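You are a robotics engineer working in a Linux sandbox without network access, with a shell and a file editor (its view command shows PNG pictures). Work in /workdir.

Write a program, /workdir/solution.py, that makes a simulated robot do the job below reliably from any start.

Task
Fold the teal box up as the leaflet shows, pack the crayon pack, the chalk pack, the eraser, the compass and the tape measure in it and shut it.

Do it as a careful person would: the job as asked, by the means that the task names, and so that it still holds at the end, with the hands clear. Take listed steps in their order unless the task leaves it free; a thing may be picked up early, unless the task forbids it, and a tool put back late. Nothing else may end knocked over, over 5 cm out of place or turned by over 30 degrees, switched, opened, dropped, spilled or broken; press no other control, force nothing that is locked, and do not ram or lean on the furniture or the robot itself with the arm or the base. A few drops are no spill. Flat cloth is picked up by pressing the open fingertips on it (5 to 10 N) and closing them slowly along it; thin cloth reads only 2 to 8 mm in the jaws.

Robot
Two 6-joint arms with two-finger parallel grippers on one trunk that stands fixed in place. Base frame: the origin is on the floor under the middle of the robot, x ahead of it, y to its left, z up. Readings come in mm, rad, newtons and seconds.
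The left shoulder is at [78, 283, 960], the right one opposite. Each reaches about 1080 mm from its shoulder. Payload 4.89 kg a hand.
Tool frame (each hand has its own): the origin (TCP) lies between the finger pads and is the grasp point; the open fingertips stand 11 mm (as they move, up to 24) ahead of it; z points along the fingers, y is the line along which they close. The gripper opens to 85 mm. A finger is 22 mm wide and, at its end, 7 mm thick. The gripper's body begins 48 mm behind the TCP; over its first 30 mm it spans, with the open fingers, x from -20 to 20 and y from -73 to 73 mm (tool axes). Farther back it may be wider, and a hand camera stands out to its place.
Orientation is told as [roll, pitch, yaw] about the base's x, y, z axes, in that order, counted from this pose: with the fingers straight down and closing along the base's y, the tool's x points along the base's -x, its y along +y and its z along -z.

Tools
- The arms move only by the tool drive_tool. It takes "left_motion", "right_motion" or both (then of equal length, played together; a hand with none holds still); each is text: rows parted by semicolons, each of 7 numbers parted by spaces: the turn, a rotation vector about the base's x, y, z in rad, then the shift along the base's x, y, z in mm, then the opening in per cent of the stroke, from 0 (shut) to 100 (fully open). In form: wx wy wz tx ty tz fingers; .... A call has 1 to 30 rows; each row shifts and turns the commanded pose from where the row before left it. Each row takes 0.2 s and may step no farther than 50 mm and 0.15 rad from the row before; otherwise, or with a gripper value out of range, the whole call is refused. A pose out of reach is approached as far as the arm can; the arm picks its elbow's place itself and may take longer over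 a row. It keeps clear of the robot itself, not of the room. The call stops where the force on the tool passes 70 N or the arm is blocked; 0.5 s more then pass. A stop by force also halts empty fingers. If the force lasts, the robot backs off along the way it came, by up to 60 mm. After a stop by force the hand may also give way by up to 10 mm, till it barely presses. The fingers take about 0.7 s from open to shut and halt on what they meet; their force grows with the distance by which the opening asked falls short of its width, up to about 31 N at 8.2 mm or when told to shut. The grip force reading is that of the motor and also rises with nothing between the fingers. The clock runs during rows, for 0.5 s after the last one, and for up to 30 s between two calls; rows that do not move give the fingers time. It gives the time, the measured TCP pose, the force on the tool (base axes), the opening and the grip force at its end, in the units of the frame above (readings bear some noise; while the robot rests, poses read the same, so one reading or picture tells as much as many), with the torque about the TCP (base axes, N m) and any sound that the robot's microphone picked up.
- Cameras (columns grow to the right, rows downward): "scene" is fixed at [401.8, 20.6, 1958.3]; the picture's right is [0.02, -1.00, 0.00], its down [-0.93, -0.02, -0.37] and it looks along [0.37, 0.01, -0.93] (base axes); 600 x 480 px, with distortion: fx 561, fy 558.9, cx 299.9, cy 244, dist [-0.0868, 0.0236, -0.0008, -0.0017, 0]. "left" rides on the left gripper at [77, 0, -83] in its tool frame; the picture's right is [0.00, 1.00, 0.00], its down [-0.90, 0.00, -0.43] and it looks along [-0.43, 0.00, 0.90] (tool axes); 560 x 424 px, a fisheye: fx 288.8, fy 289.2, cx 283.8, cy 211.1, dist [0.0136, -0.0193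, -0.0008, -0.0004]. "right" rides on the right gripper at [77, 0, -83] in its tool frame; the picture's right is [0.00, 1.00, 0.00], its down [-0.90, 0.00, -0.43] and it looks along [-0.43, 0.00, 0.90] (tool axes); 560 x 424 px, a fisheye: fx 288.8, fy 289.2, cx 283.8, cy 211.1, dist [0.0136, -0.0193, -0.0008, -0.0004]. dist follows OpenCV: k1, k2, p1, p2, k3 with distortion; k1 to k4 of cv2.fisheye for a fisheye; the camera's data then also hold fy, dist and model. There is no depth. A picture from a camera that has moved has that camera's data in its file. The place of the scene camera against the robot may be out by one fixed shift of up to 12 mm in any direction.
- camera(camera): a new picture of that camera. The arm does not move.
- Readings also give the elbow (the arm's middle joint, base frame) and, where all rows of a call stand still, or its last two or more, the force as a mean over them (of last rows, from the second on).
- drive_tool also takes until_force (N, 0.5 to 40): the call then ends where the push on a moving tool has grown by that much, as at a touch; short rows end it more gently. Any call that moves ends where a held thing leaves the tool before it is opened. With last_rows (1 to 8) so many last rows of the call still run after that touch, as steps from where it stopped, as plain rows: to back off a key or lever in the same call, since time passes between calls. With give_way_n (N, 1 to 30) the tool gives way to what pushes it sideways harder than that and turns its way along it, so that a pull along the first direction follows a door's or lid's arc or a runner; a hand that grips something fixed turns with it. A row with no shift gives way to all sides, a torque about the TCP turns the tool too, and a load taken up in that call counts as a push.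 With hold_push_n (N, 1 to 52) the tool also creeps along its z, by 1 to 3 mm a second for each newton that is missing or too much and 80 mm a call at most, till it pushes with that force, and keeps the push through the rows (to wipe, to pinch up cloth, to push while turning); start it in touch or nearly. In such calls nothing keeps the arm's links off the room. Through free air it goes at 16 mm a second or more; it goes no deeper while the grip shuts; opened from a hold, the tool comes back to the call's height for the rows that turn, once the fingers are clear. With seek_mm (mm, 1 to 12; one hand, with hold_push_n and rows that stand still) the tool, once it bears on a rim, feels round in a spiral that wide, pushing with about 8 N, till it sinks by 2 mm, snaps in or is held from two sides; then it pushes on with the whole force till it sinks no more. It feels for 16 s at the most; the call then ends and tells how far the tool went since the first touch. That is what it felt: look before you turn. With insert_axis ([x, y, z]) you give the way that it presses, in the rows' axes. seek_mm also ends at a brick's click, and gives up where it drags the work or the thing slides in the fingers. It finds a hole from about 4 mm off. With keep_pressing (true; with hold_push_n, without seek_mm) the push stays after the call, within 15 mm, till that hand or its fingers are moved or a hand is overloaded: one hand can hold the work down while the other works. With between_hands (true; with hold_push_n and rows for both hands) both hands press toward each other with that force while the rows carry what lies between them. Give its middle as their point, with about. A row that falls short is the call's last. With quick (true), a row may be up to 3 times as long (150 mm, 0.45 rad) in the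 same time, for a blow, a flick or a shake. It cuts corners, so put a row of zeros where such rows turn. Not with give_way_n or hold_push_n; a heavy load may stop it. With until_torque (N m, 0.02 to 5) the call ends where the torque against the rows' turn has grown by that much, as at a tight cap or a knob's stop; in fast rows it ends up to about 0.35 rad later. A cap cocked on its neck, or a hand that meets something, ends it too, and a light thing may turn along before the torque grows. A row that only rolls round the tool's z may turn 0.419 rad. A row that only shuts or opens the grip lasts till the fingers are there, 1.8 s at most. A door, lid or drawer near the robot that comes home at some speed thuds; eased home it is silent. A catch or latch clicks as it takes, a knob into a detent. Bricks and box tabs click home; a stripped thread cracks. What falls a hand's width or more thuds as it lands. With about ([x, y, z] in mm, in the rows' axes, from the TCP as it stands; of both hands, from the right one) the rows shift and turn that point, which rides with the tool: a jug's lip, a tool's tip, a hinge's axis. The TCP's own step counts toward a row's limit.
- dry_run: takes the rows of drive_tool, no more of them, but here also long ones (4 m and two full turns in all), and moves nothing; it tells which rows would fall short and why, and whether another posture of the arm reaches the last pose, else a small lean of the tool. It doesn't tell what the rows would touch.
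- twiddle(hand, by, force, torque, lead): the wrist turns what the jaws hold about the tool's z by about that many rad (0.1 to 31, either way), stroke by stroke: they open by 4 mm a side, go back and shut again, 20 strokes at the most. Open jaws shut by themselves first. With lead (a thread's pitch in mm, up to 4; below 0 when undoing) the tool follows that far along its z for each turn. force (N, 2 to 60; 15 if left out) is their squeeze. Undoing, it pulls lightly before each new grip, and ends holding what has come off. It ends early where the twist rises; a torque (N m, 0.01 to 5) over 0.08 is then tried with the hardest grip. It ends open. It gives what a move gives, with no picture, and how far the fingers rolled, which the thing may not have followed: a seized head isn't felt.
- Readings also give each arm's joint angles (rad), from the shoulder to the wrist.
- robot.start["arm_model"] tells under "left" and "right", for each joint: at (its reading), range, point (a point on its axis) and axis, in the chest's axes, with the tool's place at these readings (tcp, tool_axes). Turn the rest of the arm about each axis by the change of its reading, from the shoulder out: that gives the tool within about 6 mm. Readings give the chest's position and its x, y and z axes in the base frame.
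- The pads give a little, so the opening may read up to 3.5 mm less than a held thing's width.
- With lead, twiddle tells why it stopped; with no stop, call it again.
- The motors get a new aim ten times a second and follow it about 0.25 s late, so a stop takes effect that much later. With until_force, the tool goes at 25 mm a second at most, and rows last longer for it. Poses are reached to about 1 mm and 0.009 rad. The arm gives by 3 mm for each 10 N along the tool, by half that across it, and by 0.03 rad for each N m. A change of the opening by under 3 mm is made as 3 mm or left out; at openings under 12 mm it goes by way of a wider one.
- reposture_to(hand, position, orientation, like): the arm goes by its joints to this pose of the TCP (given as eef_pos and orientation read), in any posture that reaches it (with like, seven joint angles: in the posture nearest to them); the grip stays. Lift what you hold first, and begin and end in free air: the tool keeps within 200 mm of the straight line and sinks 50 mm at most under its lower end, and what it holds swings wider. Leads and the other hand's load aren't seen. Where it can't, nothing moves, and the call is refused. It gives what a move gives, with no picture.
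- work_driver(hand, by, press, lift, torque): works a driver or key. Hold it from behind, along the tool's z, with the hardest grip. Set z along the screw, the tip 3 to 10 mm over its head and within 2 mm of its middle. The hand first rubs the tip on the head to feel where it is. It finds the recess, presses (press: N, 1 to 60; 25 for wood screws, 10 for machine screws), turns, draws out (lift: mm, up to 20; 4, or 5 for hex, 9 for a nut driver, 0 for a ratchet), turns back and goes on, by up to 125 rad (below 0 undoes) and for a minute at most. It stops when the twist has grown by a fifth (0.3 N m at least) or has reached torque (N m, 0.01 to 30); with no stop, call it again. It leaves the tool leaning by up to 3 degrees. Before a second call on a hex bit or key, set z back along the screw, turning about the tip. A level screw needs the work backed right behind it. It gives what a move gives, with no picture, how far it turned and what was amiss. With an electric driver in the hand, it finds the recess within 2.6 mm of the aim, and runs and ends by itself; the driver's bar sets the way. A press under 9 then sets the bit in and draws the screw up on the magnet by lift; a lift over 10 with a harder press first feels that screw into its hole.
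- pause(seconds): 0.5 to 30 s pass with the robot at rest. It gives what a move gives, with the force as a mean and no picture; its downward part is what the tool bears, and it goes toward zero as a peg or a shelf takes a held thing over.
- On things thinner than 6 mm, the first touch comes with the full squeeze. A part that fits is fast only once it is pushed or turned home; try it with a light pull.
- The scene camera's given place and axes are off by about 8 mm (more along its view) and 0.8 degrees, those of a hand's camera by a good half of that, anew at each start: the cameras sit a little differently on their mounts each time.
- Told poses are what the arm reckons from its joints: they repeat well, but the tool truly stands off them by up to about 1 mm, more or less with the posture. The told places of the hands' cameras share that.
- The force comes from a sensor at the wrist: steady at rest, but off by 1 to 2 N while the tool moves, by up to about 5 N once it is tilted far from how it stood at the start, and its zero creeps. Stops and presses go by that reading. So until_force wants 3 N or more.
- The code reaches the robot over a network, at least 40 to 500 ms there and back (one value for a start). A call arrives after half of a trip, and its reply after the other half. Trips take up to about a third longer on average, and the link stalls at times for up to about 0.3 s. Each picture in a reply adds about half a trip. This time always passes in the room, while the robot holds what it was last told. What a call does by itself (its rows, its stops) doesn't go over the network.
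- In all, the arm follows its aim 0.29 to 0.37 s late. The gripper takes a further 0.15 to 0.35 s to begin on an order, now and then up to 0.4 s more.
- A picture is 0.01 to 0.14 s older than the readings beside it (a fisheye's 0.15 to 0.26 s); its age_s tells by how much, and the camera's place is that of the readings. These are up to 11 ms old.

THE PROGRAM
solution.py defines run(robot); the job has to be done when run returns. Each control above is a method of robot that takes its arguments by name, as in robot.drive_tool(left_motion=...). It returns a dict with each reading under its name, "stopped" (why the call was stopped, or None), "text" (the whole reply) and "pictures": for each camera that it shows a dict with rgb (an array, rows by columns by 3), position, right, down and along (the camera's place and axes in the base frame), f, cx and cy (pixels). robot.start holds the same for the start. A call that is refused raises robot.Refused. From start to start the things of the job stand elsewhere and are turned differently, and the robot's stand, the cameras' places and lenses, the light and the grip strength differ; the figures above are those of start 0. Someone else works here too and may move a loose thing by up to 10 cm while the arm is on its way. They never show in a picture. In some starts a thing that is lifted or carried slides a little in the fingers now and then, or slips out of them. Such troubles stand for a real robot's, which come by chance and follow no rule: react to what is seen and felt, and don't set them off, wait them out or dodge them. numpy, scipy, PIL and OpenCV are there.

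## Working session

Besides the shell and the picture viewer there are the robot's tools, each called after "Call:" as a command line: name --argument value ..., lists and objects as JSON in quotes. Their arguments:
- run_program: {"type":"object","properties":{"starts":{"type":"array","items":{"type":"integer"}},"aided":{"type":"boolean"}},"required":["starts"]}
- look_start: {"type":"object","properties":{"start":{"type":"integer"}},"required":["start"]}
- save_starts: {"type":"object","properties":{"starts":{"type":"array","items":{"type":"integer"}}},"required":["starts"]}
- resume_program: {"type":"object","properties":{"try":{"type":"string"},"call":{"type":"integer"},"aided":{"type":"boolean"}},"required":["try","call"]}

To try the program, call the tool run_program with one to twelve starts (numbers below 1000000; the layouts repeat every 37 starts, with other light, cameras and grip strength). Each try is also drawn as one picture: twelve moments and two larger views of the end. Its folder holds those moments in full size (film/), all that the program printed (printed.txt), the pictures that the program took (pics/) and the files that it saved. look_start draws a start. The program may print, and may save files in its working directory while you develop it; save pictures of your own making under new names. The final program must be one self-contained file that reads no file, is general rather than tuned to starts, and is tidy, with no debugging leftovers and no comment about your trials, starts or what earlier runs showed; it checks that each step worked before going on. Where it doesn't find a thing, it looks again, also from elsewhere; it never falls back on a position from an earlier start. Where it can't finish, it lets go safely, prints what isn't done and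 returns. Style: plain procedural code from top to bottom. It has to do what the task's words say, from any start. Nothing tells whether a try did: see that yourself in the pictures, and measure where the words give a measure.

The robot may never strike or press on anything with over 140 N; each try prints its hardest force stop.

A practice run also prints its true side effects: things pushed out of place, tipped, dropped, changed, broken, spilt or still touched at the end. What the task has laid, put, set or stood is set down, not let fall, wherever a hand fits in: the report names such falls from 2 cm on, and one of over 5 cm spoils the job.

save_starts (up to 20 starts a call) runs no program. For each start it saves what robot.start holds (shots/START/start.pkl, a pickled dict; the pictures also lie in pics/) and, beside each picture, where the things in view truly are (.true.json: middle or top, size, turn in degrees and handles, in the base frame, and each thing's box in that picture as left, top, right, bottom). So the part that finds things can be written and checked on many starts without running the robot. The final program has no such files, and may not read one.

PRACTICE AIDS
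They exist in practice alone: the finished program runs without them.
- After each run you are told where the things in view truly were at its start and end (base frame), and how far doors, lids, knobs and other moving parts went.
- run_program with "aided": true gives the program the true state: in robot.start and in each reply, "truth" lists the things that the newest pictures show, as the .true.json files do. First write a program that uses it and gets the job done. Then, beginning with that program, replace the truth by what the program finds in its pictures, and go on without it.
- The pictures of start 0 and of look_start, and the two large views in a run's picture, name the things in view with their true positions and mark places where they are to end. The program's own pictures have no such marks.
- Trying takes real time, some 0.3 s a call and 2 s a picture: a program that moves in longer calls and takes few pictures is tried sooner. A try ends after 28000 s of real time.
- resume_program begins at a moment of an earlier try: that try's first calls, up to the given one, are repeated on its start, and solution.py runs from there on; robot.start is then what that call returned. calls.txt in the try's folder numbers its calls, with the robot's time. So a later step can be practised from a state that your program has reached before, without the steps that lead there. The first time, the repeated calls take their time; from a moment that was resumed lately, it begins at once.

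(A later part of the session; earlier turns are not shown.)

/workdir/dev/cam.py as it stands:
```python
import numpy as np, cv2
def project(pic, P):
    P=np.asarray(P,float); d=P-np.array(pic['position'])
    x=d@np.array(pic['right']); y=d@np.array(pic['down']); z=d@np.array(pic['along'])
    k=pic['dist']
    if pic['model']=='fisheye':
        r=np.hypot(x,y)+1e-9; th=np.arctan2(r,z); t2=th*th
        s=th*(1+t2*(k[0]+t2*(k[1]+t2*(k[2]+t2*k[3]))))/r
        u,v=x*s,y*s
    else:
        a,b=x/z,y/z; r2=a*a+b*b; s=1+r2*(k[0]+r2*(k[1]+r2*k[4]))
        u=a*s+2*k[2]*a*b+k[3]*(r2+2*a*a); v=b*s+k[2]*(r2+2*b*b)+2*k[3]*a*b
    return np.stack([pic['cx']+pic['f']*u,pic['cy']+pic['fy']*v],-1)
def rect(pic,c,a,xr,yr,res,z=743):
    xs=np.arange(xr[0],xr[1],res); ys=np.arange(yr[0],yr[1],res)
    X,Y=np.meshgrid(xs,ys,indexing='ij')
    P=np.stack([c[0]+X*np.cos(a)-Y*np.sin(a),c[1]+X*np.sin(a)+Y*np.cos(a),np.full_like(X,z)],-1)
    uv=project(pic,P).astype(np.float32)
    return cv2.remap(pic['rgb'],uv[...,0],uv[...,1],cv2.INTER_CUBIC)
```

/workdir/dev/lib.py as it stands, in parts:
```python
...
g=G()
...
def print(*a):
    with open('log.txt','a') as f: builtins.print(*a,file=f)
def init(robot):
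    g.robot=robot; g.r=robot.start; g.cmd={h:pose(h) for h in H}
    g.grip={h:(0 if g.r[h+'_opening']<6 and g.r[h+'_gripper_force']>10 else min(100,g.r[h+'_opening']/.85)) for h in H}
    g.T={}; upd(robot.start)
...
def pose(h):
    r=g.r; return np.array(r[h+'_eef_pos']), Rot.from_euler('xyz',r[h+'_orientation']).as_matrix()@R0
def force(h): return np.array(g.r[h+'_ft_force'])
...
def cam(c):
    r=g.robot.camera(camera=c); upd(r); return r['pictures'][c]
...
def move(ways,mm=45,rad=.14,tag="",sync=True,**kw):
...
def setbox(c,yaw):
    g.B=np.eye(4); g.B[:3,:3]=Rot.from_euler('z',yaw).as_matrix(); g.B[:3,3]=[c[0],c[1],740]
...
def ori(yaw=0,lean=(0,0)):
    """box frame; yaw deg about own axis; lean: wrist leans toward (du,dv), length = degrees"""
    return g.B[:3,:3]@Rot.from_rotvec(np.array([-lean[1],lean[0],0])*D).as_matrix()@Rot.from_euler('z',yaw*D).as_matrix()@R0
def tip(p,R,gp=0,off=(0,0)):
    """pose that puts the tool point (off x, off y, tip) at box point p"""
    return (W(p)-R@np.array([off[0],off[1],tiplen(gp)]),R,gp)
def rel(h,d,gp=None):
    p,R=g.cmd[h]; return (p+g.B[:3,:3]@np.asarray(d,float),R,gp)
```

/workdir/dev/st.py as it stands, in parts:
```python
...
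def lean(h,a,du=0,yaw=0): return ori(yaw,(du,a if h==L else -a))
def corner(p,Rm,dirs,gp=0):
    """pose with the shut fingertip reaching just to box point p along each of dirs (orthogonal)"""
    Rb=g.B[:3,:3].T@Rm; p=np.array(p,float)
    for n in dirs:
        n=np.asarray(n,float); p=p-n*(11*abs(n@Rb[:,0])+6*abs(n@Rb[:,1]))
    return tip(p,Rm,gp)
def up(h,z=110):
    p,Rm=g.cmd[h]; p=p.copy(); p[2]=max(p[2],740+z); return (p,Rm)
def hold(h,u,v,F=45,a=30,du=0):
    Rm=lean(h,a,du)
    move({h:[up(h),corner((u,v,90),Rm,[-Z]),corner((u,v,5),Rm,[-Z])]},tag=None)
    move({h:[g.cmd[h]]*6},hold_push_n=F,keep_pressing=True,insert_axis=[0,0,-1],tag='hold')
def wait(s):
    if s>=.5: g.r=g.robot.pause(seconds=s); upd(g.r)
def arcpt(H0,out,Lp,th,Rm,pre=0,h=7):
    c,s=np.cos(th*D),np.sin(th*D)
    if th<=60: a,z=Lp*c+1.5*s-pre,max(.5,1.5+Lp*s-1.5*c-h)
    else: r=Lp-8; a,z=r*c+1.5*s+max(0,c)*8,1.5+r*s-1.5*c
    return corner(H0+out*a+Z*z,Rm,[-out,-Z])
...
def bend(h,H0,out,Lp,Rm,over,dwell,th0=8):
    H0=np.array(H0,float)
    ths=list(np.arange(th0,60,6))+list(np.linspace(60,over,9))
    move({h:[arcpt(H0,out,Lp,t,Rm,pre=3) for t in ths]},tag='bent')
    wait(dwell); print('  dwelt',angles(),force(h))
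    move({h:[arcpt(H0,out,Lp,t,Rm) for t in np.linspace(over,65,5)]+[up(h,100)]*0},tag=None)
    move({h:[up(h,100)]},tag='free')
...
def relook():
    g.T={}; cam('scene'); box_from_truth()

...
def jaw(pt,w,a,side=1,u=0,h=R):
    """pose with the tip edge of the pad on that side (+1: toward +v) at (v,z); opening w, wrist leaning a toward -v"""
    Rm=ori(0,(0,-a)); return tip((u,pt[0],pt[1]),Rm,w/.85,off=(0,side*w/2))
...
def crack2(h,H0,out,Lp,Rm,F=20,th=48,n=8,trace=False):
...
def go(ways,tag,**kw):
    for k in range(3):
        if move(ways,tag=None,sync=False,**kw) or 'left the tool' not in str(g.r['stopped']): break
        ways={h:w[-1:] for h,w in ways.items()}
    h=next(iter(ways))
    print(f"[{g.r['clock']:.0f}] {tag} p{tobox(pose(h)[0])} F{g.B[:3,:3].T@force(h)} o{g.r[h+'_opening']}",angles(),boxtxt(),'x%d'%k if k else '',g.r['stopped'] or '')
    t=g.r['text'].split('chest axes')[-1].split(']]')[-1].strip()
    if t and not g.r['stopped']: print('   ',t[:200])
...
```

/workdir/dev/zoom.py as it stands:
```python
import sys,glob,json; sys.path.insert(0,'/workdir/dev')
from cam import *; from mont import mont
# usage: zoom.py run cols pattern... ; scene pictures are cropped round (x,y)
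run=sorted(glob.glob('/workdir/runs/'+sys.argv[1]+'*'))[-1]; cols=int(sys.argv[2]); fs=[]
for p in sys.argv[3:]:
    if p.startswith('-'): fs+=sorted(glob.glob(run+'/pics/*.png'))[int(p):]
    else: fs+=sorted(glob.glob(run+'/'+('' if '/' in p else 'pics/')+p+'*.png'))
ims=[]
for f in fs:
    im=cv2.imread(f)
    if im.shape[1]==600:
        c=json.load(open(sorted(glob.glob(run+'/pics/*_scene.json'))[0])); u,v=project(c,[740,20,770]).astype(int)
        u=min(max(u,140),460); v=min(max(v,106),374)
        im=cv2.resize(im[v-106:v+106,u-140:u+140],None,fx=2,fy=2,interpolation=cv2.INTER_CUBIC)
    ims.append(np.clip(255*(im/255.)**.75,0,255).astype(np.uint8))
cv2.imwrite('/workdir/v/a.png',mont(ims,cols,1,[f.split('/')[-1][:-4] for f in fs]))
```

Call:
resume_program --try "025_start3" --call 73 --aided true

```text
start 3: the program ran to its end; ended at 209 s after 26 calls; force stops 0; side effects: kit box is still touched; picture: runs/030_start3/film.png
truly, at the start (base frame, mm): teal box middle [812.0, -67.0, 741.0], turned 0.0 degrees; crayon pack middle [844.0, 332.0, 749.0], turned 158.0 degrees; teal box inside top [812.0, -66.0, 743.0], turned 0.0 degrees; chalk pack middle [738.0, 352.0, 750.0], turned -94.0 degrees; eraser middle [911.0, -321.0, 748.0], turned -29.0 degrees; compass middle [814.0, -328.0, 748.0], turned 69.0 degrees; tape measure middle [950.0, -482.0, 749.0], turned -7.0 degrees; teal box left lid wing middle [698.0, 132.0, 741.0], turned to 0.0 degrees (shut 90.0, open 0.0); teal box left back ear middle [687.0, 33.0, 741.0], turned to 0.0 degrees (shut 90.0, open 0.0); teal box left front ear middle [686.0, -169.0, 741.0], turned to -0.0 degrees (shut 90.0, open 0.0); teal box inner wall middle [811.0, -223.0, 741.0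], turned to -0.0 degrees (shut 90.0, open 0.0); teal box wall top middle [811.0, -196.0, 741.0], turned to -0.0 degrees (shut 90.0, open 0.0); teal box left side middle [686.0, -67.0, 741.0], turned to 0.0 degrees (shut 90.0, open 0.0); teal box front wall middle [811.0, -168.0, 741.0], turned to -0.0 degrees (shut 90.0, open 0.0); teal box lid middle [813.0, 129.0, 741.0], turned to 0.0 degrees (shut 90.0, open 0.0); teal box lid flap middle [813.0, 220.0, 741.0], turned to 0.0 degrees (shut 90.0, open 0.0)
truly, at the end (base frame, mm): teal box middle [765.0, -55.0, 741.0], turned 0.0 degrees; crayon pack middle [844.0, 332.0, 749.0], turned 158.0 degrees; teal box inside top [765.0, -53.0, 743.0], turned 0.0 degrees; chalk pack middle [738.0, 352.0, 750.0], turned -94.0 degrees; eraser middle [911.0, -321.0, 748.0], turned -29.0 degrees; compass middle [814.0, -328.0, 748.0], turned 69.0 degrees; tape measure middle [950.0, -482.0, 749.0], turned -7.0 degrees; teal box back wall middle [764.0, 46.0, 742.0], turned to 0.4 degrees (shut 90.0, open 0.0); teal box right back ear middle [839.0, 23.0, 765.0], turned to 81.8 degrees (shut 90.0, open 0.0); teal box left back ear middle [690.0, 21.0, 765.0], turned to 84.4 degrees (shut 90.0, open 0.0); teal box inner wall middle [766.0, -140.0, 799.0], turned to 36.8 degrees (shut 90.0, open 0.0); teal box wall top middle [766.0, -160.0, 782.0], turned to 56.0 degrees (shut 90.0, open 0.0); teal box right side middle [867.0, -54.0, 766.0], turned to 89.9 degrees (shut 90.0, open 0.0); teal box left side middle [664.0, -55.0, 766.0], turned to 90.0 degrees (shut 90.0, open 0.0); teal box front wall middle [766.0, -146.0, 760.0], turned to 51.3 degrees (shut 90.0, open 0.0); teal box lid middle [764.0, 142.0, 742.0], turned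 to -0.4 degrees (shut 90.0, open 0.0)
truly, parts that move: teal box left lid wing turns from 90 (shut) to 0 (open) degrees: 0 at the start, 0 to 0 on the way, 0 at the end; teal box left back ear turns from 90 (shut) to 0 (open) degrees: 0 at the start, 0 to 84.4 on the way, 84.4 at the end; teal box left front ear turns from 90 (shut) to 0 (open) degrees: -0 at the start, -0 to 89.6 on the way, 88.6 at the end; teal box inner wall turns from 90 (shut) to 0 (open) degrees: -0 at the start, -0 to 63.8 on the way, 36.8 at the end; teal box wall top turns from 90 (shut) to 0 (open) degrees: -0 at the start, -0 to 96.1 on the way, 56 at the end; teal box left side turns from 90 (shut) to 0 (open) degrees: 0 at the start, 0 to 90 on the way, 90 at the end; teal box front wall turns from 90 (shut) to 0 (open) degrees: -0 at the start, -0 to 89.5 on the way, 51.3 at the end; teal box lid turns from 90 (shut) to 0 (open) degrees: 0 at the start, -0.4 to 0 on the way, -0.4 at the end
```

```bash
cd /workdir; dev/l '[LR](backear|side)=[0-9-]+ '
```

```text
[173] slid r: p[ -0.1 -55. 86.2] F[ 0.8 -1.2 1.2] frontwall=82 innerwall=24 Lfe=89 Rfe=89 walltop=60 @765,-54 0.0
[175] opened r: p[ -0.2 -84.1 85.3] F[0.8 0.4 1.9] o60.1 frontwall=67 innerwall=28 Lfe=89 Rfe=88 walltop=67 @765,-54 0.0
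[177] tilted r: p[ 0.6 -77.8 68.5] F[ 0.2 -0.2 0.3] o56.1 frontwall=74 innerwall=28 Lfe=89 Rfe=89 walltop=66 @765,-54 0.0
[178] roll92 p[ 0.1 -69. 61.2] F[ 2.2 -2. 2.5] o46.8 frontwall=86 innerwall=29 Lfe=89 Rfe=89 walltop=69 @765,-54 0.0 
[180] roll105 p[ -0.1 -68.9 54.1] F[-0.2 -0.1 2.4] o44.0 frontwall=88 innerwall=30 Lfe=90 Rfe=90 walltop=76 @765,-54 0.0 
[183] roll118 p[ 0.3 -69.3 51.9] F[ 3.1 -0.1 1.1] o40.9 frontwall=88 innerwall=33 Lfe=90 Rfe=90 walltop=82 @765,-54 0.0 x1 
[184] roll130 p[ 0. -70.7 50.6] F[ 0.3 -1. 2.7] o34.7 frontwall=87 innerwall=37 Lfe=89 Rfe=89 walltop=90 @765,-54 0.0 
[188] roll142 p[ 0.1 -71.1 50.3] F[ 0.7 -0.3 3.9] o29.4 frontwall=88 innerwall=40 Lfe=90 Rfe=90 walltop=94 @765,-54 0.0 x1 
[190] roll153 p[ -0.3 -71.7 48.9] F[-0.2 2.7 3.1] o24.8 frontwall=88 innerwall=50 Lfe=90 Rfe=90 walltop=95 @765,-54 0.0 
[192] roll164 p[ 0. -72.9 48.8] F[-2. -0.6 4.2] o18.3 frontwall=89 innerwall=63 Lfe=90 Rfe=90 walltop=96 @765,-54 0.0 
[194] roll174 p[ 0.1 -71.7 49.4] F[-1.1 4.5 4.1] o18.3 frontwall=89 innerwall=63 Lfe=90 Rfe=90 walltop=96 @765,-54 0.0 
[195] down p[ 0.2 -71.7 49.4] F[-1.1 3.6 10.9] o18.3 frontwall=89 innerwall=63 Lfe=90 Rfe=90 walltop=96 @765,-54 0.0 
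[196] down p[ 0.2 -71.8 49.4] F[-2.3 3. 16.9] o18.3 frontwall=89 innerwall=63 Lfe=90 Rfe=90 walltop=96 @765,-54 0.0 
[197] down p[ 0.2 -71.8 49.3] F[-3.6 2.3 22.2] o18.3 frontwall=89 innerwall=63 Lfe=90 Rfe=90 walltop=96 @765,-54 0.0 
[198] down p[ 0.2 -71.8 49.3] F[-5.1 1.6 26.5] o18.3 frontwall=89 innerwall=64 Lfe=90 Rfe=90 walltop=96 @765,-54 0.0 
[200] down p[ 0.2 -71.8 49.3] F[-7.4 1.1 32.7] o18.3 frontwall=89 innerwall=64 Lfe=90 Rfe=90 walltop=96 @765,-54 0.0 
[201] down p[ 0.3 -71.9 49.2] F[-9.1 0.1 37.8] o18.3 frontwall=89 innerwall=64 Lfe=90 Rfe=90 walltop=96 @765,-54 0.0 
[202] pinch p[ 0.3 -71.8 48.6] F[-9.2 0.3 37.3] o18.3 frontwall=89 innerwall=64 Lfe=90 Rfe=90 walltop=96 @765,-54 0.0 
[206] open p[ 0.5 -72.8 48.6] F[ 0.7 0.3 -0.3] o85.2 frontwall=51 innerwall=37 Lfe=89 Rfe=88 walltop=56 @765,-54 0.0 
[208] up r: p[ -0.3 -73.9 150.1] F[ 0.8 -0.3 0. ] o85.2 frontwall=51 innerwall=37 Lfe=89 walltop=56 @765,-54 0.0
```

```bash
cd /workdir; cat >> dev/st.py <<'E'
def rollpt(f,r,u=0,C=(-74,54.5),gap=.3):
    a=float(np.interp(f,[110,174],[25,0])); s,c=np.sin(f*D),np.cos(f*D)
    P=(C[0]+r*s-1.5*c,C[1]+r*c+1.5*s)
    return jaw(P,min(60,(P[0]+79.7+gap)/np.cos(a*D)),a,u=u)
def roll1(u):
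    move({R:[jaw((-84,78),0,25,u=u)]},tag='along')
    go({R:[jaw((-84,79),w,25,u=u) for w in (15,30,45,60,60)]},'opened')
    go({R:[jaw(p,60,25,u=u) for p in ((-78,80),(-65,81),(-55,77),(-47,70))]},'lean')
    for f,r in ((78,33),(92,33),(105,33),(118,33),(130,33),(142,33),(153,33),(164,33)):
        go({R:[rollpt(f,r,u)]*2},f'roll{f}')
    go({R:[jaw((-79.7,19),12.5,0,-1,u=u)]*3},'12.5')
E
cat > solution.py <<'E'
import sys; sys.path.insert(0,'/workdir/dev')
from st import *
def run(robot):
    init(robot); setbox((764.4,-52.6),.15*D); g.grip[R]=0
    roll1(55)
    cam('right')
    move({L:[rel(L,(0,0,15))]},tag=None); g.cmd[L]=(pose(L)[0],g.cmd[L][1])
    Rl=lean(L,22,-12)
    move({L:[up(L,110),corner((-78,-69,85),Rl,[-Z,V]),corner((-78,-69,60),Rl,[-Z,V])]},tag='over')
    cam('left')
    for z in (54,50,46,42,38):
        go({L:[corner((-78,-69,z),Rl,[-Z,V])]},f'press{z}')
    cam('left');cam('right')
    go({R:[jaw((-79.7,19),9,0,-1,u=55)[:2]+(0,)]*3},'pinch'); print(force(L))
    for z in (35,32):
        go({L:[corner((-78,-69,z),Rl,[-Z,V])]},f'press{z}')
    go({R:[rel(R,(0,0,0),100)]*5},'open')
    go({L:[up(L,130)]},'up')
    move({R:[up(R,150)]},tag='up')
    cam('right'); relook()
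E
```

```text
(no output)
```

Call:
resume_program --try "025_start3" --call 63 --aided true

```text
start 3: the program ran to its end; ended at 204 s after 33 calls; force stops 0; side effects: none; picture: runs/031_start3/film.png
truly, at the start (base frame, mm): teal box middle [812.0, -67.0, 741.0], turned 0.0 degrees; crayon pack middle [844.0, 332.0, 749.0], turned 158.0 degrees; teal box inside top [812.0, -66.0, 743.0], turned 0.0 degrees; chalk pack middle [738.0, 352.0, 750.0], turned -94.0 degrees; eraser middle [911.0, -321.0, 748.0], turned -29.0 degrees; compass middle [814.0, -328.0, 748.0], turned 69.0 degrees; tape measure middle [950.0, -482.0, 749.0], turned -7.0 degrees; teal box left lid wing middle [698.0, 132.0, 741.0], turned to 0.0 degrees (shut 90.0, open 0.0); teal box left back ear middle [687.0, 33.0, 741.0], turned to 0.0 degrees (shut 90.0, open 0.0); teal box left front ear middle [686.0, -169.0, 741.0], turned to -0.0 degrees (shut 90.0, open 0.0); teal box inner wall middle [811.0, -223.0, 741.0], turned to -0.0 degrees (shut 90.0, open 0.0); teal box wall top middle [811.0, -196.0, 741.0], turned to -0.0 degrees (shut 90.0, open 0.0); teal box left side middle [686.0, -67.0, 741.0], turned to 0.0 degrees (shut 90.0, open 0.0); teal box front wall middle [811.0, -168.0, 741.0], turned to -0.0 degrees (shut 90.0, open 0.0); teal box lid middle [813.0, 129.0, 741.0], turned to 0.0 degrees (shut 90.0, open 0.0); teal box lid flap middle [813.0, 220.0, 741.0], turned to 0.0 degrees (shut 90.0, open 0.0)
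truly, at the end (base frame, mm): teal box middle [766.0, -56.0, 742.0], turned 1.0 degrees; crayon pack middle [844.0, 332.0, 749.0], turned 158.0 degrees; teal box inside top [766.0, -54.0, 743.0], turned 1.0 degrees; chalk pack middle [738.0, 352.0, 750.0], turned -94.0 degrees; eraser middle [911.0, -321.0, 748.0], turned -29.0 degrees; compass middle [814.0, -328.0, 748.0], turned 69.0 degrees; tape measure middle [950.0, -482.0, 749.0], turned -7.0 degrees; teal box inner wall middle [767.0, -138.0, 790.0], turned to 79.5 degrees (shut 90.0, open 0.0); teal box left side middle [665.0, -58.0, 766.0], turned to 90.6 degrees (shut 90.0, open 0.0); teal box wall top middle [767.0, -162.0, 783.0], turned to 38.7 degrees (shut 90.0, open 0.0); teal box front wall middle [767.0, -147.0, 761.0], turned to 52.4 degrees (shut 90.0, open 0.0); teal box right side middle [867.0, -55.0, 766.0], turned to 90.6 degrees (shut 90.0, open 0.0); teal box left back ear middle [690.0, 19.0, 765.0], turned to 84.4 degrees (shut 90.0, open 0.0); teal box right back ear middle [839.0, 22.0, 765.0], turned to 81.8 degrees (shut 90.0, open 0.0); teal box back wall middle [764.0, 45.0, 742.0], turned to -0.0 degrees (shut 90.0, open 0.0); teal box left lid wing middle [648.0, 142.0, 742.0], turned to 0.1 degrees (shut 90.0, open 0.0)
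truly, parts that move: teal box left lid wing turns from 90 (shut) to 0 (open) degrees: 0 at the start, 0 to 0.1 on the way, 0.1 at the end; teal box left back ear turns from 90 (shut) to 0 (open) degrees: 0 at the start, -30.4 to 147.5 on the way, 84.4 at the end; teal box left front ear turns from 90 (shut) to 0 (open) degrees: -0 at the start, -30.4 to 153.9 on the way, 90.1 at the end; teal box inner wall turns from 90 (shut) to 0 (open) degrees: -0 at the start, -0 to 137 on the way, 79.5 at the end; teal box wall top turns from 90 (shut) to 0 (open) degrees: -0 at the start, -0 to 73.6 on the way, 38.7 at the end; teal box left side turns from 90 (shut) to 0 (open) degrees: 0 at the start, 0 to 91.5 on the way, 90.6 at the end; teal box front wall turns from 90 (shut) to 0 (open) degrees: -0 at the start, -0.1 to 90.6 on the way, 52.4 at the end; teal box lid turns from 90 (shut) to 0 (open) degrees: 0 at the start, -0.4 to 0 on the way, -0.4 at the end
```

```bash
cd /workdir; dev/l '[LR](backear|side|frontear)=[0-9-]+ '
```

```text
[159] along r: p[ 54.7 -94.5 100.3] F[ 0.3 -0.9 0.5] frontwall=79 innerwall=25 walltop=6 @764,-54 0.0
[161] opened p[ 54.7 -118.4 83.4] F[ 1.4 -0.7 0.9] o60.5 frontwall=80 innerwall=25 walltop=6 @764,-54 0.0 
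[163] lean p[ 55.2 -81.4 75.9] F[ 0.6 -1.2 3.9] o62.0 frontwall=90 innerwall=42 walltop=15 @765,-54 0.0 
[165] roll78 p[ 55.3 -69.5 76.8] F[ 0.8 -0.8 5.3] o44.3 frontwall=90 innerwall=51 walltop=17 @765,-54 0.0 
[167] roll92 p[ 55.3 -69.2 67.9] F[ 0.8 -0.1 5.7] o45.6 frontwall=90 innerwall=70 walltop=18 @765,-54 0.0 
[168] roll105 p[ 55.4 -69.5 60.5] F[1.8 0.1 5.5] o45.6 frontwall=90 innerwall=88 walltop=18 @765,-54 0.0 
[169] roll118 p[ 55.8 -70.8 58.3] F[ 0.1 -4. 9.3] o38.8 frontwall=90 innerwall=105 walltop=18 @765,-54 0.0 
[171] roll130 p[ 55.5 -69.7 53.5] F[1.2 0.2 3.7] o34.1 frontwall=90 innerwall=114 walltop=14 @765,-54 0.0 
[172] roll142 p[ 55. -70.8 50.9] F[ 1.5 -0.2 3.7] o28.5 frontwall=89 innerwall=123 walltop=15 @765,-54 0.0 
[176] roll153 p[ 55. -71.1 48.7] F[-0.7 2.3 2.6] o23.6 frontwall=89 innerwall=134 walltop=13 @765,-54 0.0 x1 
[178] roll164 p[ 54.8 -71.3 47.5] F[-1.7 4.7 2.9] o19.5 frontwall=90 innerwall=137 walltop=18 @765,-54 0.0 x1 
[181] 12.5 p[ 55. -71.2 46.2] F[-3.2 6.3 7.6] o17.1 frontwall=91 innerwall=134 walltop=28 @765,-54 0.0 
[184] over l: p[-83.9 -67. 85.2] F[0.6 0.9 1.3] frontwall=91 innerwall=130 walltop=35 box [766.0, -56.0, 742.0] 0.0
[186] press54 p[-83.6 -66.5 79.5] F[1. 0.7 1.1] frontwall=91 innerwall=130 walltop=36 box [766.0, -56.0, 742.0] 0.0 
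[187] press50 p[-83.6 -66.4 79. ] F[0.6 1.2 7.2] frontwall=91 innerwall=130 walltop=36 box [766.0, -56.0, 742.0] 0.0 
[188] press46 p[-83.6 -66.8 78.5] F[-0.4 2.1 14.8] backwall=-1 frontwall=91 innerwall=129 walltop=38 box [766.0, -56.0, 742.0] 0.0 t1 
[189] press42 p[-83.5 -66.9 78.3] F[-1.4 2.7 20.3] backwall=-1 frontwall=91 innerwall=128 walltop=40 box [766.0, -56.0, 742.0] 0.0 t1 
[191] press38 p[-83.4 -66.8 77.8] F[-3.3 3.4 27.6] backwall=-1 frontwall=90 innerwall=126 walltop=43 box [766.0, -56.0, 743.0] 0.0 t1 
[194] pinch p[ 56.3 -76.3 43.8] F[ 3.6 -2. 0.9] o9.3 backwall=-1 frontwall=91 innerwall=122 walltop=57 box [766.0, -56.0, 743.0] 1.0 t1 
[-3.5 4.8 25.3]
[195] press35 p[-83.3 -66. 76.2] F[-4.5 6.3 29.9] backwall=-1 frontwall=91 innerwall=121 walltop=58 box [766.0, -56.0, 743.0] 1.0 t1 
[196] press32 p[-83.3 -65.8 76. ] F[-6. 5.3 35.1] backwall=-1 frontwall=91 innerwall=121 walltop=59 box [766.0, -56.0, 743.0] 1.0 t1 
[199] open p[ 55.2 -75. 43. ] F[ 0.8 -0.3 0. ] o84.9 backwall=-1 frontwall=89 innerwall=98 walltop=74 box [766.0, -56.0, 743.0] 1.0 t1 
[201] up p[-83.3 -66.3 128.9] F[0.5 0.4 0.3] frontwall=52 innerwall=80 walltop=39 box [766.0, -56.0, 742.0] 1.0 
[203] up r: p[ 55.6 -75.3 149.5] F[ 0.3 -0.1 -0.4] o84.9 frontwall=52 innerwall=80 walltop=39 box [766.0, -56.0, 742.0] 1.0
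```

```bash
cd /workdir; tail -12 runs/031_start3/calls.txt; python3 dev/zoom.py 031 2 -6
```

```text
85 189.3 s drive_tool
86 191.1 s drive_tool
87 191.3 s camera
88 191.7 s camera
89 194.0 s drive_tool
90 195.1 s drive_tool
91 196.2 s drive_tool
92 199.2 s drive_tool
93 201.3 s drive_tool
94 202.8 s drive_tool
95 203.1 s camera
96 203.5 s camera
```

View /workdir/v/a.png

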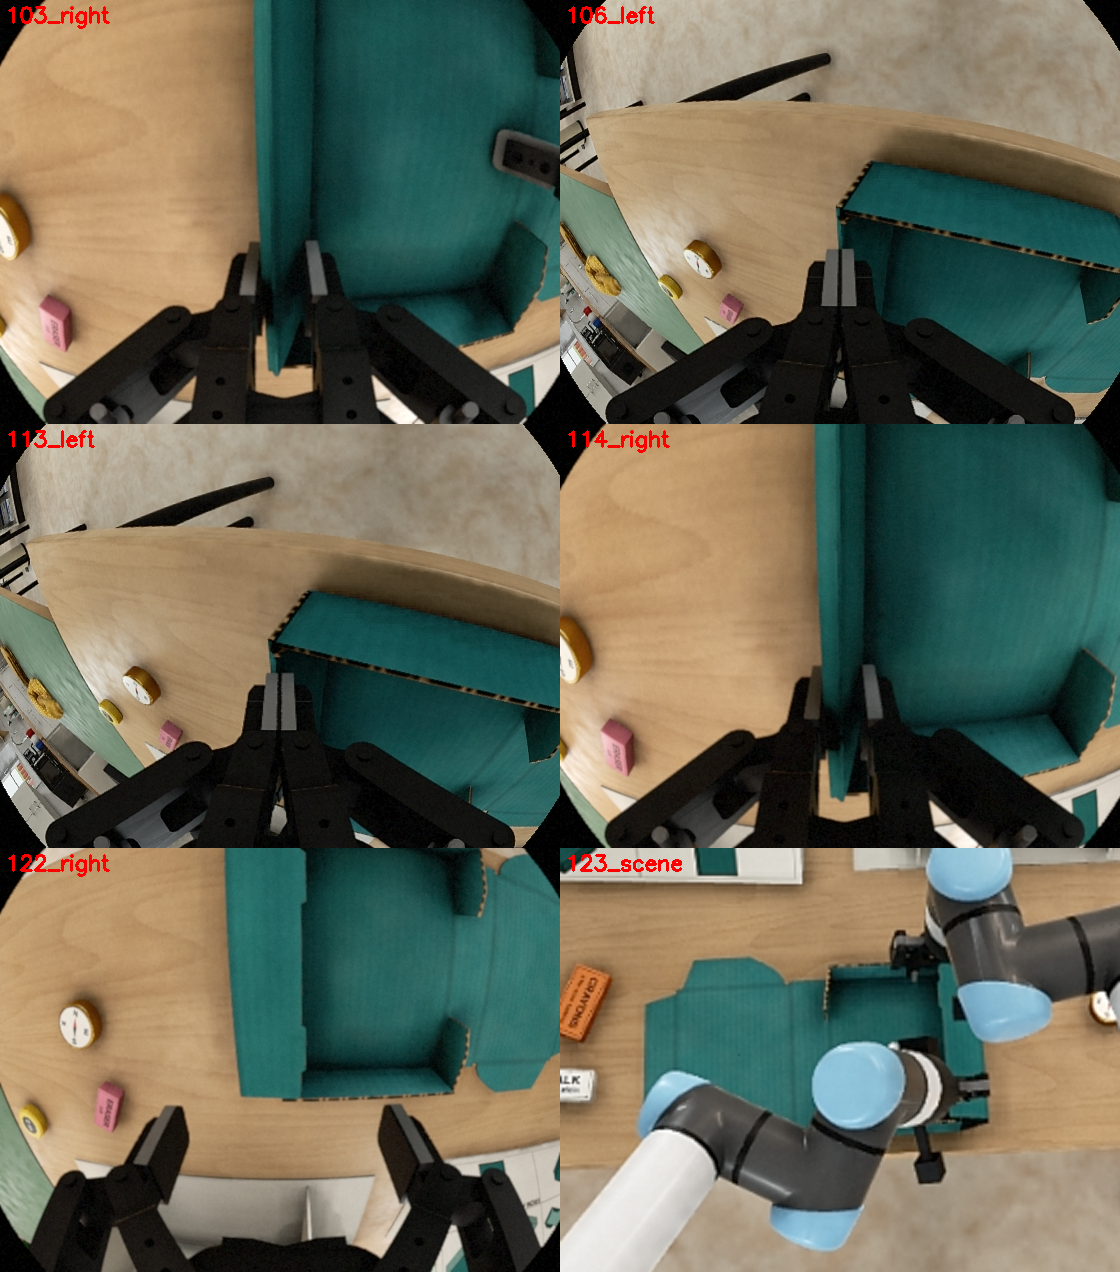

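```bash
cd /workdir; cat > solution.py <<'E'
import sys; sys.path.insert(0,'/workdir/dev')
from st import *
def run(robot):
    init(robot); setbox((765.6,-54),.7*D); g.grip[L]=0; g.grip[R]=100
    pl=pose(L); g.cmd[L]=(pl[0]-Z*18,pl[1])
    for k in range(3):
        go({L:[rel(L,(0,0,-4))]},'more')
    for w in (30,16):
        go({R:[jaw((-75,19),w,0,0,u=55)]*3},f'close{w}')
    go({R:[jaw((-75,19),9,0,0,u=55)[:2]+(0,)]*3},'pinch'); print(force(L))
    go({R:[jaw((-75,19),20,0,0,u=55)]*3},'open20'); print(force(L))
    go({R:[jaw((-75,19),9,0,0,u=55)[:2]+(0,)]*3},'pinch'); print(force(L))
    go({R:[rel(R,(0,0,0),100)]*5},'open')
    go({L:[up(L,130)]},'up')
    move({R:[up(R,150)]},tag='up')
    cam('right'); relook()
E
```

```text
(no output)
```

Call:
resume_program --try "031_start3" --call 92 --aided true

```text
start 3: the program ran to its end; ended at 220 s after 13 calls; force stops 0; side effects: none; picture: runs/032_start3/film.png
truly, at the start (base frame, mm): teal box middle [812.0, -67.0, 741.0], turned 0.0 degrees; crayon pack middle [844.0, 332.0, 749.0], turned 158.0 degrees; teal box inside top [812.0, -66.0, 743.0], turned 0.0 degrees; chalk pack middle [738.0, 352.0, 750.0], turned -94.0 degrees; eraser middle [911.0, -321.0, 748.0], turned -29.0 degrees; compass middle [814.0, -328.0, 748.0], turned 69.0 degrees; tape measure middle [950.0, -482.0, 749.0], turned -7.0 degrees; teal box left lid wing middle [698.0, 132.0, 741.0], turned to 0.0 degrees (shut 90.0, open 0.0); teal box left back ear middle [687.0, 33.0, 741.0], turned to 0.0 degrees (shut 90.0, open 0.0); teal box left front ear middle [686.0, -169.0, 741.0], turned to -0.0 degrees (shut 90.0, open 0.0); teal box inner wall middle [811.0, -223.0, 741.0], turned to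 -0.0 degrees (shut 90.0, open 0.0); teal box wall top middle [811.0, -196.0, 741.0], turned to -0.0 degrees (shut 90.0, open 0.0); teal box left side middle [686.0, -67.0, 741.0], turned to 0.0 degrees (shut 90.0, open 0.0); teal box front wall middle [811.0, -168.0, 741.0], turned to -0.0 degrees (shut 90.0, open 0.0); teal box lid middle [813.0, 129.0, 741.0], turned to 0.0 degrees (shut 90.0, open 0.0); teal box lid flap middle [813.0, 220.0, 741.0], turned to 0.0 degrees (shut 90.0, open 0.0)
truly, at the end (base frame, mm): teal box middle [762.0, -65.0, 741.0], turned 2.0 degrees; crayon pack middle [844.0, 332.0, 749.0], turned 158.0 degrees; teal box inside top [762.0, -63.0, 743.0], turned 2.0 degrees; chalk pack middle [738.0, 352.0, 750.0], turned -94.0 degrees; eraser middle [911.0, -321.0, 748.0], turned -29.0 degrees; compass middle [814.0, -328.0, 748.0], turned 69.0 degrees; tape measure middle [950.0, -482.0, 749.0], turned -7.0 degrees; teal box left front ear middle [693.0, -141.0, 765.0], turned to 89.6 degrees (shut 90.0, open 0.0); teal box wall top middle [765.0, -138.0, 789.0], turned to 92.4 degrees (shut 90.0, open 0.0); teal box left side middle [661.0, -69.0, 766.0], turned to 90.6 degrees (shut 90.0, open 0.0); teal box right front ear middle [837.0, -135.0, 765.0], turned to 89.6 degrees (shut 90.0, open 0.0); teal box inner wall middle [765.0, -134.0, 766.0], turned to 86.7 degrees (shut 90.0, open 0.0); teal box front wall middle [765.0, -141.0, 766.0], turned to 89.4 degrees (shut 90.0, open 0.0); teal box right side middle [864.0, -61.0, 766.0], turned to 90.6 degrees (shut 90.0, open 0.0); teal box left back ear middle [685.0, 8.0, 765.0], turned to 84.3 degrees (shut 90.0, open 0.0); teal box right back ear middle [834.0, 15.0, 765.0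], turned to 81.6 degrees (shut 90.0, open 0.0)
truly, parts that move: teal box left lid wing turns from 90 (shut) to 0 (open) degrees: 0 at the start, 0 to 0 on the way, 0 at the end; teal box left back ear turns from 90 (shut) to 0 (open) degrees: 0 at the start, 0 to 84.4 on the way, 84.3 at the end; teal box left front ear turns from 90 (shut) to 0 (open) degrees: -0 at the start, -0 to 90.6 on the way, 89.6 at the end; teal box inner wall turns from 90 (shut) to 0 (open) degrees: -0 at the start, -0 to 137 on the way, 86.7 at the end; teal box wall top turns from 90 (shut) to 0 (open) degrees: -0 at the start, -0 to 92.4 on the way, 92.4 at the end; teal box left side turns from 90 (shut) to 0 (open) degrees: 0 at the start, 0 to 90.6 on the way, 90.6 at the end; teal box front wall turns from 90 (shut) to 0 (open) degrees: -0 at the start, -0 to 90.6 on the way, 89.4 at the end; teal box lid turns from 90 (shut) to 0 (open) degrees: 0 at the start, -0.4 to 0 on the way, -0.4 at the end
```

```bash
cd /workdir; dev/l '[LR](backear|side|frontear)=[0-9-]+ '
```

```text
[200] more p[-84.7 -64.5 74.5] F[-3.6 3.9 38.7] backwall=-1 frontwall=89 innerwall=98 walltop=74 box [766.0, -56.0, 743.0] 1.0 t2 
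[201] more p[-84.6 -64.4 74.3] F[-5.3 4.3 46.3] backwall=-1 frontwall=89 innerwall=97 walltop=74 box [766.0, -56.0, 743.0] 1.0 t1 
[202] more p[-84.6 -64.9 74.3] F[-6.5 4.6 53.3] backwall=-1 frontwall=89 innerwall=97 walltop=74 box [766.0, -56.0, 744.0] 1.0 t2 
[205] close30 p[ 55. -75.6 41.9] F[ 0.5 -0.1 0.1] o30.4 backwall=-1 frontwall=89 innerwall=96 walltop=74 box [766.0, -56.0, 743.0] 1.0 t1 
[206] close16 p[ 55.3 -75.3 42.9] F[0.8 1.2 0.1] o16.4 backwall=-1 frontwall=89 innerwall=96 walltop=75 box [767.0, -57.0, 743.0] 1.0 t1 
[208] pinch p[ 55.1 -76.2 43.2] F[0.9 0.5 0.4] o13.3 backwall=-1 frontwall=89 innerwall=102 walltop=72 box [767.0, -58.0, 742.0] 1.0 
[-4.9 5.5 53.6]
[210] open20 p[ 54.4 -76. 42.5] F[ 0.4 -0.4 0.1] o19.5 backwall=-1 frontwall=89 innerwall=102 walltop=71 box [768.0, -58.0, 743.0] 1.0 t1 
[-4.1 4.4 53.7]
[212] pinch p[ 54.7 -76.2 42.4] F[ 1.3 -2.9 -0.1] o9.3 backwall=-1 frontwall=90 innerwall=107 walltop=74 box [767.0, -57.0, 742.0] 1.0 t1 
[-5.7 7.2 54.2]
[216] open p[ 55.4 -75.6 43.2] F[ 0.7 -0. -0.1] o85.2 frontwall=89 innerwall=87 walltop=92 @762,-65 2.0 
 heard: click, click
[217] up p[-85.3 -64.1 130.8] F[0.9 0.7 0.2] frontwall=89 innerwall=87 walltop=92 @762,-65 2.0 
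[219] up r: p[ 54.7 -75.7 149.6] F[ 0.8 -0.2 -0.4] o85.2 frontwall=89 innerwall=87 walltop=92 @762,-65 2.0
```

```bash
cd /workdir; tail -3 runs/032_start3/calls.txt; cat > solution.py <<'E'
import sys; sys.path.insert(0,'/workdir/dev')
from st import *
def run(robot):
    init(robot); setbox((762,-63),2*D); g.grip[L]=0; g.grip[R]=100
    move({L:[up(L,150),tip((-20,330,150),lean(L,10))]},tag=None)
    move({R:[tip((0,-100,150),lean(R,20),0)]},tag=None)
    relook()
    hold(R,0,160,40,35)
    Rl=lean(L,25)
    crack2(L,(97,212,0),U,41,Rl,F=20,th=50)
    bend(L,(97,212,0),U,41,Rl,165,8)
    crack2(L,(-97,212,0),-U,41,Rl,F=20,th=50)
    bend(L,(-97,212,0),-U,41,Rl,165,8)
    Rl=ori(-90); print('cam dir',g.B[:3,:3].T@Rl[:,0])
    crack2(L,(0,266,0),V,40,Rl,F=22,th=50)
    bend(L,(0,266,0),V,40,Rl,172,8)
    cam('left'); relook()
E
```

```text
103 218.6 s drive_tool
104 219.0 s camera
105 219.5 s camera
```

Call:
resume_program --try "032_start3" --call 105 --aided true

```text
start 3: the program ran to its end; ended at 307 s after 30 calls; force stops 0; side effects: kit box lid is still touched; picture: runs/033_start3/film.png
truly, at the start (base frame, mm): teal box middle [812.0, -67.0, 741.0], turned 0.0 degrees; crayon pack middle [844.0, 332.0, 749.0], turned 158.0 degrees; teal box inside top [812.0, -66.0, 743.0], turned 0.0 degrees; chalk pack middle [738.0, 352.0, 750.0], turned -94.0 degrees; eraser middle [911.0, -321.0, 748.0], turned -29.0 degrees; compass middle [814.0, -328.0, 748.0], turned 69.0 degrees; tape measure middle [950.0, -482.0, 749.0], turned -7.0 degrees; teal box left lid wing middle [698.0, 132.0, 741.0], turned to 0.0 degrees (shut 90.0, open 0.0); teal box left back ear middle [687.0, 33.0, 741.0], turned to 0.0 degrees (shut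 90.0, open 0.0); teal box left front ear middle [686.0, -169.0, 741.0], turned to -0.0 degrees (shut 90.0, open 0.0); teal box inner wall middle [811.0, -223.0, 741.0], turned to -0.0 degrees (shut 90.0, open 0.0); teal box wall top middle [811.0, -196.0, 741.0], turned to -0.0 degrees (shut 90.0, open 0.0); teal box left side middle [686.0, -67.0, 741.0], turned to 0.0 degrees (shut 90.0, open 0.0); teal box front wall middle [811.0, -168.0, 741.0], turned to -0.0 degrees (shut 90.0, open 0.0); teal box lid middle [813.0, 129.0, 741.0], turned to 0.0 degrees (shut 90.0, open 0.0); teal box lid flap middle [813.0, 220.0, 741.0], turned to 0.0 degrees (shut 90.0, open 0.0)
truly, at the end (base frame, mm): teal box middle [765.0, -65.0, 742.0], turned 2.0 degrees; crayon pack middle [844.0, 332.0, 749.0], turned 158.0 degrees; chalk pack middle [738.0, 352.0, 750.0], turned -94.0 degrees; eraser middle [911.0, -321.0, 748.0], turned -29.0 degrees; compass middle [814.0, -328.0, 748.0], turned 69.0 degrees; tape measure middle [950.0, -482.0, 749.0], turned -7.0 degrees; teal box back wall middle [762.0, 35.0, 741.0], turned to -0.2 degrees (shut 90.0, open 0.0); teal box lid middle [759.0, 131.0, 741.0], turned to 0.2 degrees (shut 90.0, open 0.0); teal box lid flap middle [757.0, 199.0, 761.0], turned to 100.1 degrees (shut 90.0, open 0.0); teal box right back ear middle [837.0, 14.0, 765.0], turned to 81.6 degrees (shut 90.0, open 0.0); teal box left back ear middle [688.0, 8.0, 765.0], turned to 84.2 degrees (shut 90.0, open 0.0); teal box right lid wing middle [855.0, 137.0, 760.0], turned to 94.3 degrees (shut 90.0, open 0.0); teal box left lid wing middle [645.0, 130.0, 748.0], turned to 19.9 degrees (shut 90.0, open 0.0); teal box right side middle [866.0, -62.0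, 766.0], turned to 90.5 degrees (shut 90.0, open 0.0); teal box left side middle [664.0, -68.0, 766.0], turned to 90.5 degrees (shut 90.0, open 0.0); teal box inner wall middle [767.0, -135.0, 766.0], turned to 87.0 degrees (shut 90.0, open 0.0)
truly, parts that move: teal box left lid wing turns from 90 (shut) to 0 (open) degrees: 0 at the start, 0 to 47.8 on the way, 19.9 at the end; teal box left back ear turns from 90 (shut) to 0 (open) degrees: 0 at the start, 0 to 84.4 on the way, 84.2 at the end; teal box left front ear turns from 90 (shut) to 0 (open) degrees: -0 at the start, -0 to -0 on the way, -0 at the end; teal box inner wall turns from 90 (shut) to 0 (open) degrees: -0 at the start, -0 to 106.7 on the way, 87 at the end; teal box wall top turns from 90 (shut) to 0 (open) degrees: -0 at the start, -0 to 92.4 on the way, 92.4 at the end; teal box left side turns from 90 (shut) to 0 (open) degrees: 0 at the start, 0 to 90.6 on the way, 90.5 at the end; teal box front wall turns from 90 (shut) to 0 (open) degrees: -0 at the start, -0 to 90 on the way, 89.4 at the end; teal box lid turns from 90 (shut) to 0 (open) degrees: 0 at the start, -0.6 to 0.2 on the way, 0.2 at the end
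```

```bash
cd /workdir; dev/l '([LR](backear|side|frontear)|frontwall|innerwall|walltop)=[0-9-]+ '
```

```text
[230] hold r: p[ 0. 144.7 24. ] F[-10.8 -3.3 38.9] @763,-65 2.0
[234] at l: p[147.3 222.6 27.6] F[19.2 -0.8 1. ] Rlidwing=4 box [763.0, -64.0, 742.0] 2.0
[236] crack l: p[132.4 222.7 55.3] F[10.6 0.3 5.9] Rlidwing=51 box [763.0, -64.0, 742.0] 2.0
[238] released l: p[154.5 222.2 26.6] F[0.2 0.4 1.5] Rlidwing=22 box [763.0, -64.0, 742.0] 2.0
[242] bent l: p[ 76. 222.1 39.8] F[0.3 0.2 4.1] Rlidwing=157 box [763.0, -64.0, 742.0] 2.0
 dwelt Rlidwing=158 [0.3 0.4 3.6]
[254] free l: p[126.5 222. 101. ] F[0.2 0.5 0.3] Rlidwing=94 box [763.0, -64.0, 742.0] 2.0
[258] at l: p[-146.1 222.5 24. ] F[-10.9 1.7 2.9] Rlidwing=94 box [764.0, -64.0, 742.0] 2.0
[259] more l: p[-143.3 222.9 24.1] F[-17.5 3.3 3.4] Rlidwing=94 box [765.0, -64.0, 742.0] 2.0
[262] crack l: p[-129.9 223. 53.3] F[-15. 4.6 9.8] Llidwing=48 Rlidwing=94 box [765.0, -65.0, 742.0] 2.0
[263] released l: p[-155.4 222. 26.3] F[0.7 0.8 1.6] Llidwing=20 Rlidwing=94 box [765.0, -65.0, 742.0] 2.0
[268] bent l: p[-76.3 222.2 36.8] F[0.4 0.7 0.6] Llidwing=20 Rlidwing=94 box [765.0, -64.0, 742.0] 2.0
 dwelt Llidwing=20 Rlidwing=94 [0.6 0.5 0.7]
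[280] free l: p[-127. 222.1 100.6] F[ 0.7 0.7 -0.1] Llidwing=20 Rlidwing=94 box [765.0, -64.0, 742.0] 2.0
cam dir [-0. 1. 0.]
[285] at l: p[ -0.6 315.7 24.8] F[-0.9 14.6 2.2] Llidwing=20 Rlidwing=94 box [765.0, -64.0, 742.0] 2.0
[286] more l: p[ -0.5 314.9 24.7] F[-3.8 22.9 4.7] Llidwing=20 Rlidwing=94 box [765.0, -65.0, 742.0] 2.0
[288] crack l: p[ -0.3 297.6 50.9] F[-0.1 8. 5. ] Llidwing=20 lidflap=57 Rlidwing=94 box [765.0, -66.0, 742.0] 2.0
[290] released l: p[ -0.3 322.8 25.1] F[0.1 0.9 0.1] Llidwing=20 lidflap=26 Rlidwing=94 box [765.0, -66.0, 742.0] 2.0
[294] bent l: p[ -0.4 244.6 34.2] F[-1.6 -0.1 3.8] Llidwing=20 lidflap=167 Rlidwing=94 box [765.0, -66.0, 742.0] 2.0
 dwelt Llidwing=20 lidflap=168 Rlidwing=94 [-1.4 0. 3.2]
[306] free l: p[ -1.1 294.8 100.6] F[ 0.3 0.6 -0.7] Llidwing=20 lidflap=100 Rlidwing=94 box [765.0, -65.0, 742.0] 2.0
```

```bash
cd /workdir; tail -2 runs/033_start3/calls.txt; cat >> dev/st.py <<'E'
def lidpt(a,b,s,n=0):
    """point s along the lid, n off its outer face; back wall at a, lid at b"""
    t=(a+b)*D
    return np.array([0,75+48*np.cos(a*D)+s*np.cos(t)+n*np.sin(t),1.5+48*np.sin(a*D)+s*np.sin(t)-n*np.cos(t)])
def lidnorm(a,b):
    t=(a+b)*D; return np.array([0,-np.sin(t),np.cos(t)])
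E
cat > solution.py <<'E'
import sys; sys.path.insert(0,'/workdir/dev')
from st import *
def run(robot):
    init(robot); setbox((762,-63),2*D); g.grip[L]=0; g.grip[R]=0
    relook()
    Rl=lean(L,25); H0=np.array((-97,212,0.))
    move({L:[up(L,110),corner(H0-U*50+Z*90,Rl,[U,-Z]),*[corner(H0-U*50+Z*1,Rl,[U,-Z])]*3]},tag=None)
    ths=list(np.arange(20,60,6))+list(np.linspace(60,168,9))
    move({L:[arcpt(H0,-U,41,t,Rl,pre=4,h=12) for t in ths]},tag='bent'); wait(8)
    move({L:[arcpt(H0,-U,41,t,Rl) for t in np.linspace(165,65,5)]+[up(L,100)]},tag='free')
    move({R:[rel(R,(0,0,15))]},tag=None); g.cmd[R]=(pose(R)[0],g.cmd[R][1])
    hold(R,0,15,35,20); relook()
    def fl(a,ln,gp):
        f=(a+100)*D if a==0 else (90+ln)*D
        return tip(lidpt(a,0,143)+np.array([0,np.cos(f),np.sin(f)])*15,ori(0,(0,-ln)),gp)
    p=fl(0,10,40)
    move({L:[up(L,110),(p[0]+Z*80,p[1],40),p,p]},tag='atflap')
    go({L:[fl(0,10,0)]*4},'pinch')
    for a in (10,20,35,50,70):
        go({L:[fl(a,10+a*.25,0)]},f'lift{a}')
    go({L:[rel(L,(0,0,0),60)]*4},'open')
    go({L:[rel(L,(0,0,60),60)]},'clear')
    Rl=lean(L,35)
    move({L:[tip((0,290,220),Rl),tip((0,270,70),Rl)]},tag='behind')
    for a,b in ((35,0),(50,0),(70,0),(88,0),(90,15),(90,30),(90,45)):
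        go({L:[corner(lidpt(a,b,125,1.5),Rl,[lidnorm(a,b)])]},f'push{a},{b}')
    cam('left'); cam('scene')
E
```

```text
134 306.5 s camera
135 306.9 s camera
```

Call:
resume_program --try "033_start3" --call 135 --aided true

```text
start 3: the program ran to its end; ended at 360 s after 28 calls; force stops 0; side effects: kit box is still touched; picture: runs/034_start3/film.png
truly, at the start (base frame, mm): teal box middle [812.0, -67.0, 741.0], turned 0.0 degrees; crayon pack middle [844.0, 332.0, 749.0], turned 158.0 degrees; teal box inside top [812.0, -66.0, 743.0], turned 0.0 degrees; chalk pack middle [738.0, 352.0, 750.0], turned -94.0 degrees; eraser middle [911.0, -321.0, 748.0], turned -29.0 degrees; compass middle [814.0, -328.0, 748.0], turned 69.0 degrees; tape measure middle [950.0, -482.0, 749.0], turned -7.0 degrees; teal box left lid wing middle [698.0, 132.0, 741.0], turned to 0.0 degrees (shut 90.0, open 0.0); teal box left back ear middle [687.0, 33.0, 741.0], turned to 0.0 degrees (shut 90.0, open 0.0); teal box left front ear middle [686.0, -169.0, 741.0], turned to -0.0 degrees (shut 90.0, open 0.0); teal box inner wall middle [811.0, -223.0, 741.0], turned to -0.0 degrees (shut 90.0, open 0.0); teal box wall top middle [811.0, -196.0, 741.0], turned to -0.0 degrees (shut 90.0, open 0.0); teal box left side middle [686.0, -67.0, 741.0], turned to 0.0 degrees (shut 90.0, open 0.0); teal box front wall middle [811.0, -168.0, 741.0], turned to -0.0 degrees (shut 90.0, open 0.0); teal box lid middle [813.0, 129.0, 741.0], turned to 0.0 degrees (shut 90.0, open 0.0); teal box lid flap middle [813.0, 220.0, 741.0], turned to 0.0 degrees (shut 90.0, open 0.0)
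truly, at the end (base frame, mm): teal box middle [765.0, -65.0, 741.0], turned 2.0 degrees; crayon pack middle [844.0, 332.0, 749.0], turned 158.0 degrees; teal box inside top [765.0, -63.0, 743.0], turned 2.0 degrees; eraser middle [911.0, -321.0, 748.0], turned -29.0 degrees; compass middle [814.0, -328.0, 748.0], turned 69.0 degrees; tape measure middle [950.0, -482.0, 749.0], turned -7.0 degrees; teal box inner wall middle [767.0, -134.0, 766.0], turned to 87.8 degrees (shut 90.0, open 0.0); teal box front wall middle [767.0, -141.0, 766.0], turned to 89.4 degrees (shut 90.0, open 0.0); teal box wall top middle [767.0, -138.0, 789.0], turned to 91.4 degrees (shut 90.0, open 0.0); teal box back wall middle [762.0, 34.0, 750.0], turned to 22.2 degrees (shut 90.0, open 0.0); teal box left back ear middle [688.0, 9.0, 765.0], turned to 84.5 degrees (shut 90.0, open 0.0); teal box left side middle [663.0, -68.0, 766.0], turned to 90.0 degrees (shut 90.0, open 0.0); teal box right side middle [866.0, -62.0, 766.0], turned to 89.3 degrees (shut 90.0, open 0.0); teal box right back ear middle [837.0, 15.0, 766.0], turned to 81.9 degrees (shut 90.0, open 0.0); teal box left front ear middle [695.0, -140.0, 766.0], turned to 89.6 degrees (shut 90.0, open 0.0); teal box lid middle [759.0, 123.0, 786.0], turned to 0.1 degrees (shut 90.0, open 0.0)
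truly, parts that move: teal box left lid wing turns from 90 (shut) to 0 (open) degrees: 0 at the start, 0 to 164.5 on the way, 98.1 at the end; teal box left back ear turns from 90 (shut) to 0 (open) degrees: 0 at the start, 0 to 87.9 on the way, 84.5 at the end; teal box left front ear turns from 90 (shut) to 0 (open) degrees: -0 at the start, -0 to 89.6 on the way, 89.6 at the end; teal box inner wall turns from 90 (shut) to 0 (open) degrees: -0 at the start, -0 to 87.8 on the way, 87.8 at the end; teal box wall top turns from 90 (shut) to 0 (open) degrees: -0 at the start, -0 to 92.4 on the way, 91.4 at the end; teal box left side turns from 90 (shut) to 0 (open) degrees: 0 at the start, 0 to 90.6 on the way, 90 at the end; teal box front wall turns from 90 (shut) to 0 (open) degrees: -0 at the start, -0 to 89.4 on the way, 89.4 at the end; teal box lid turns from 90 (shut) to 0 (open) degrees: 0 at the start, -1.9 to 11.2 on the way, 0.1 at the end
```

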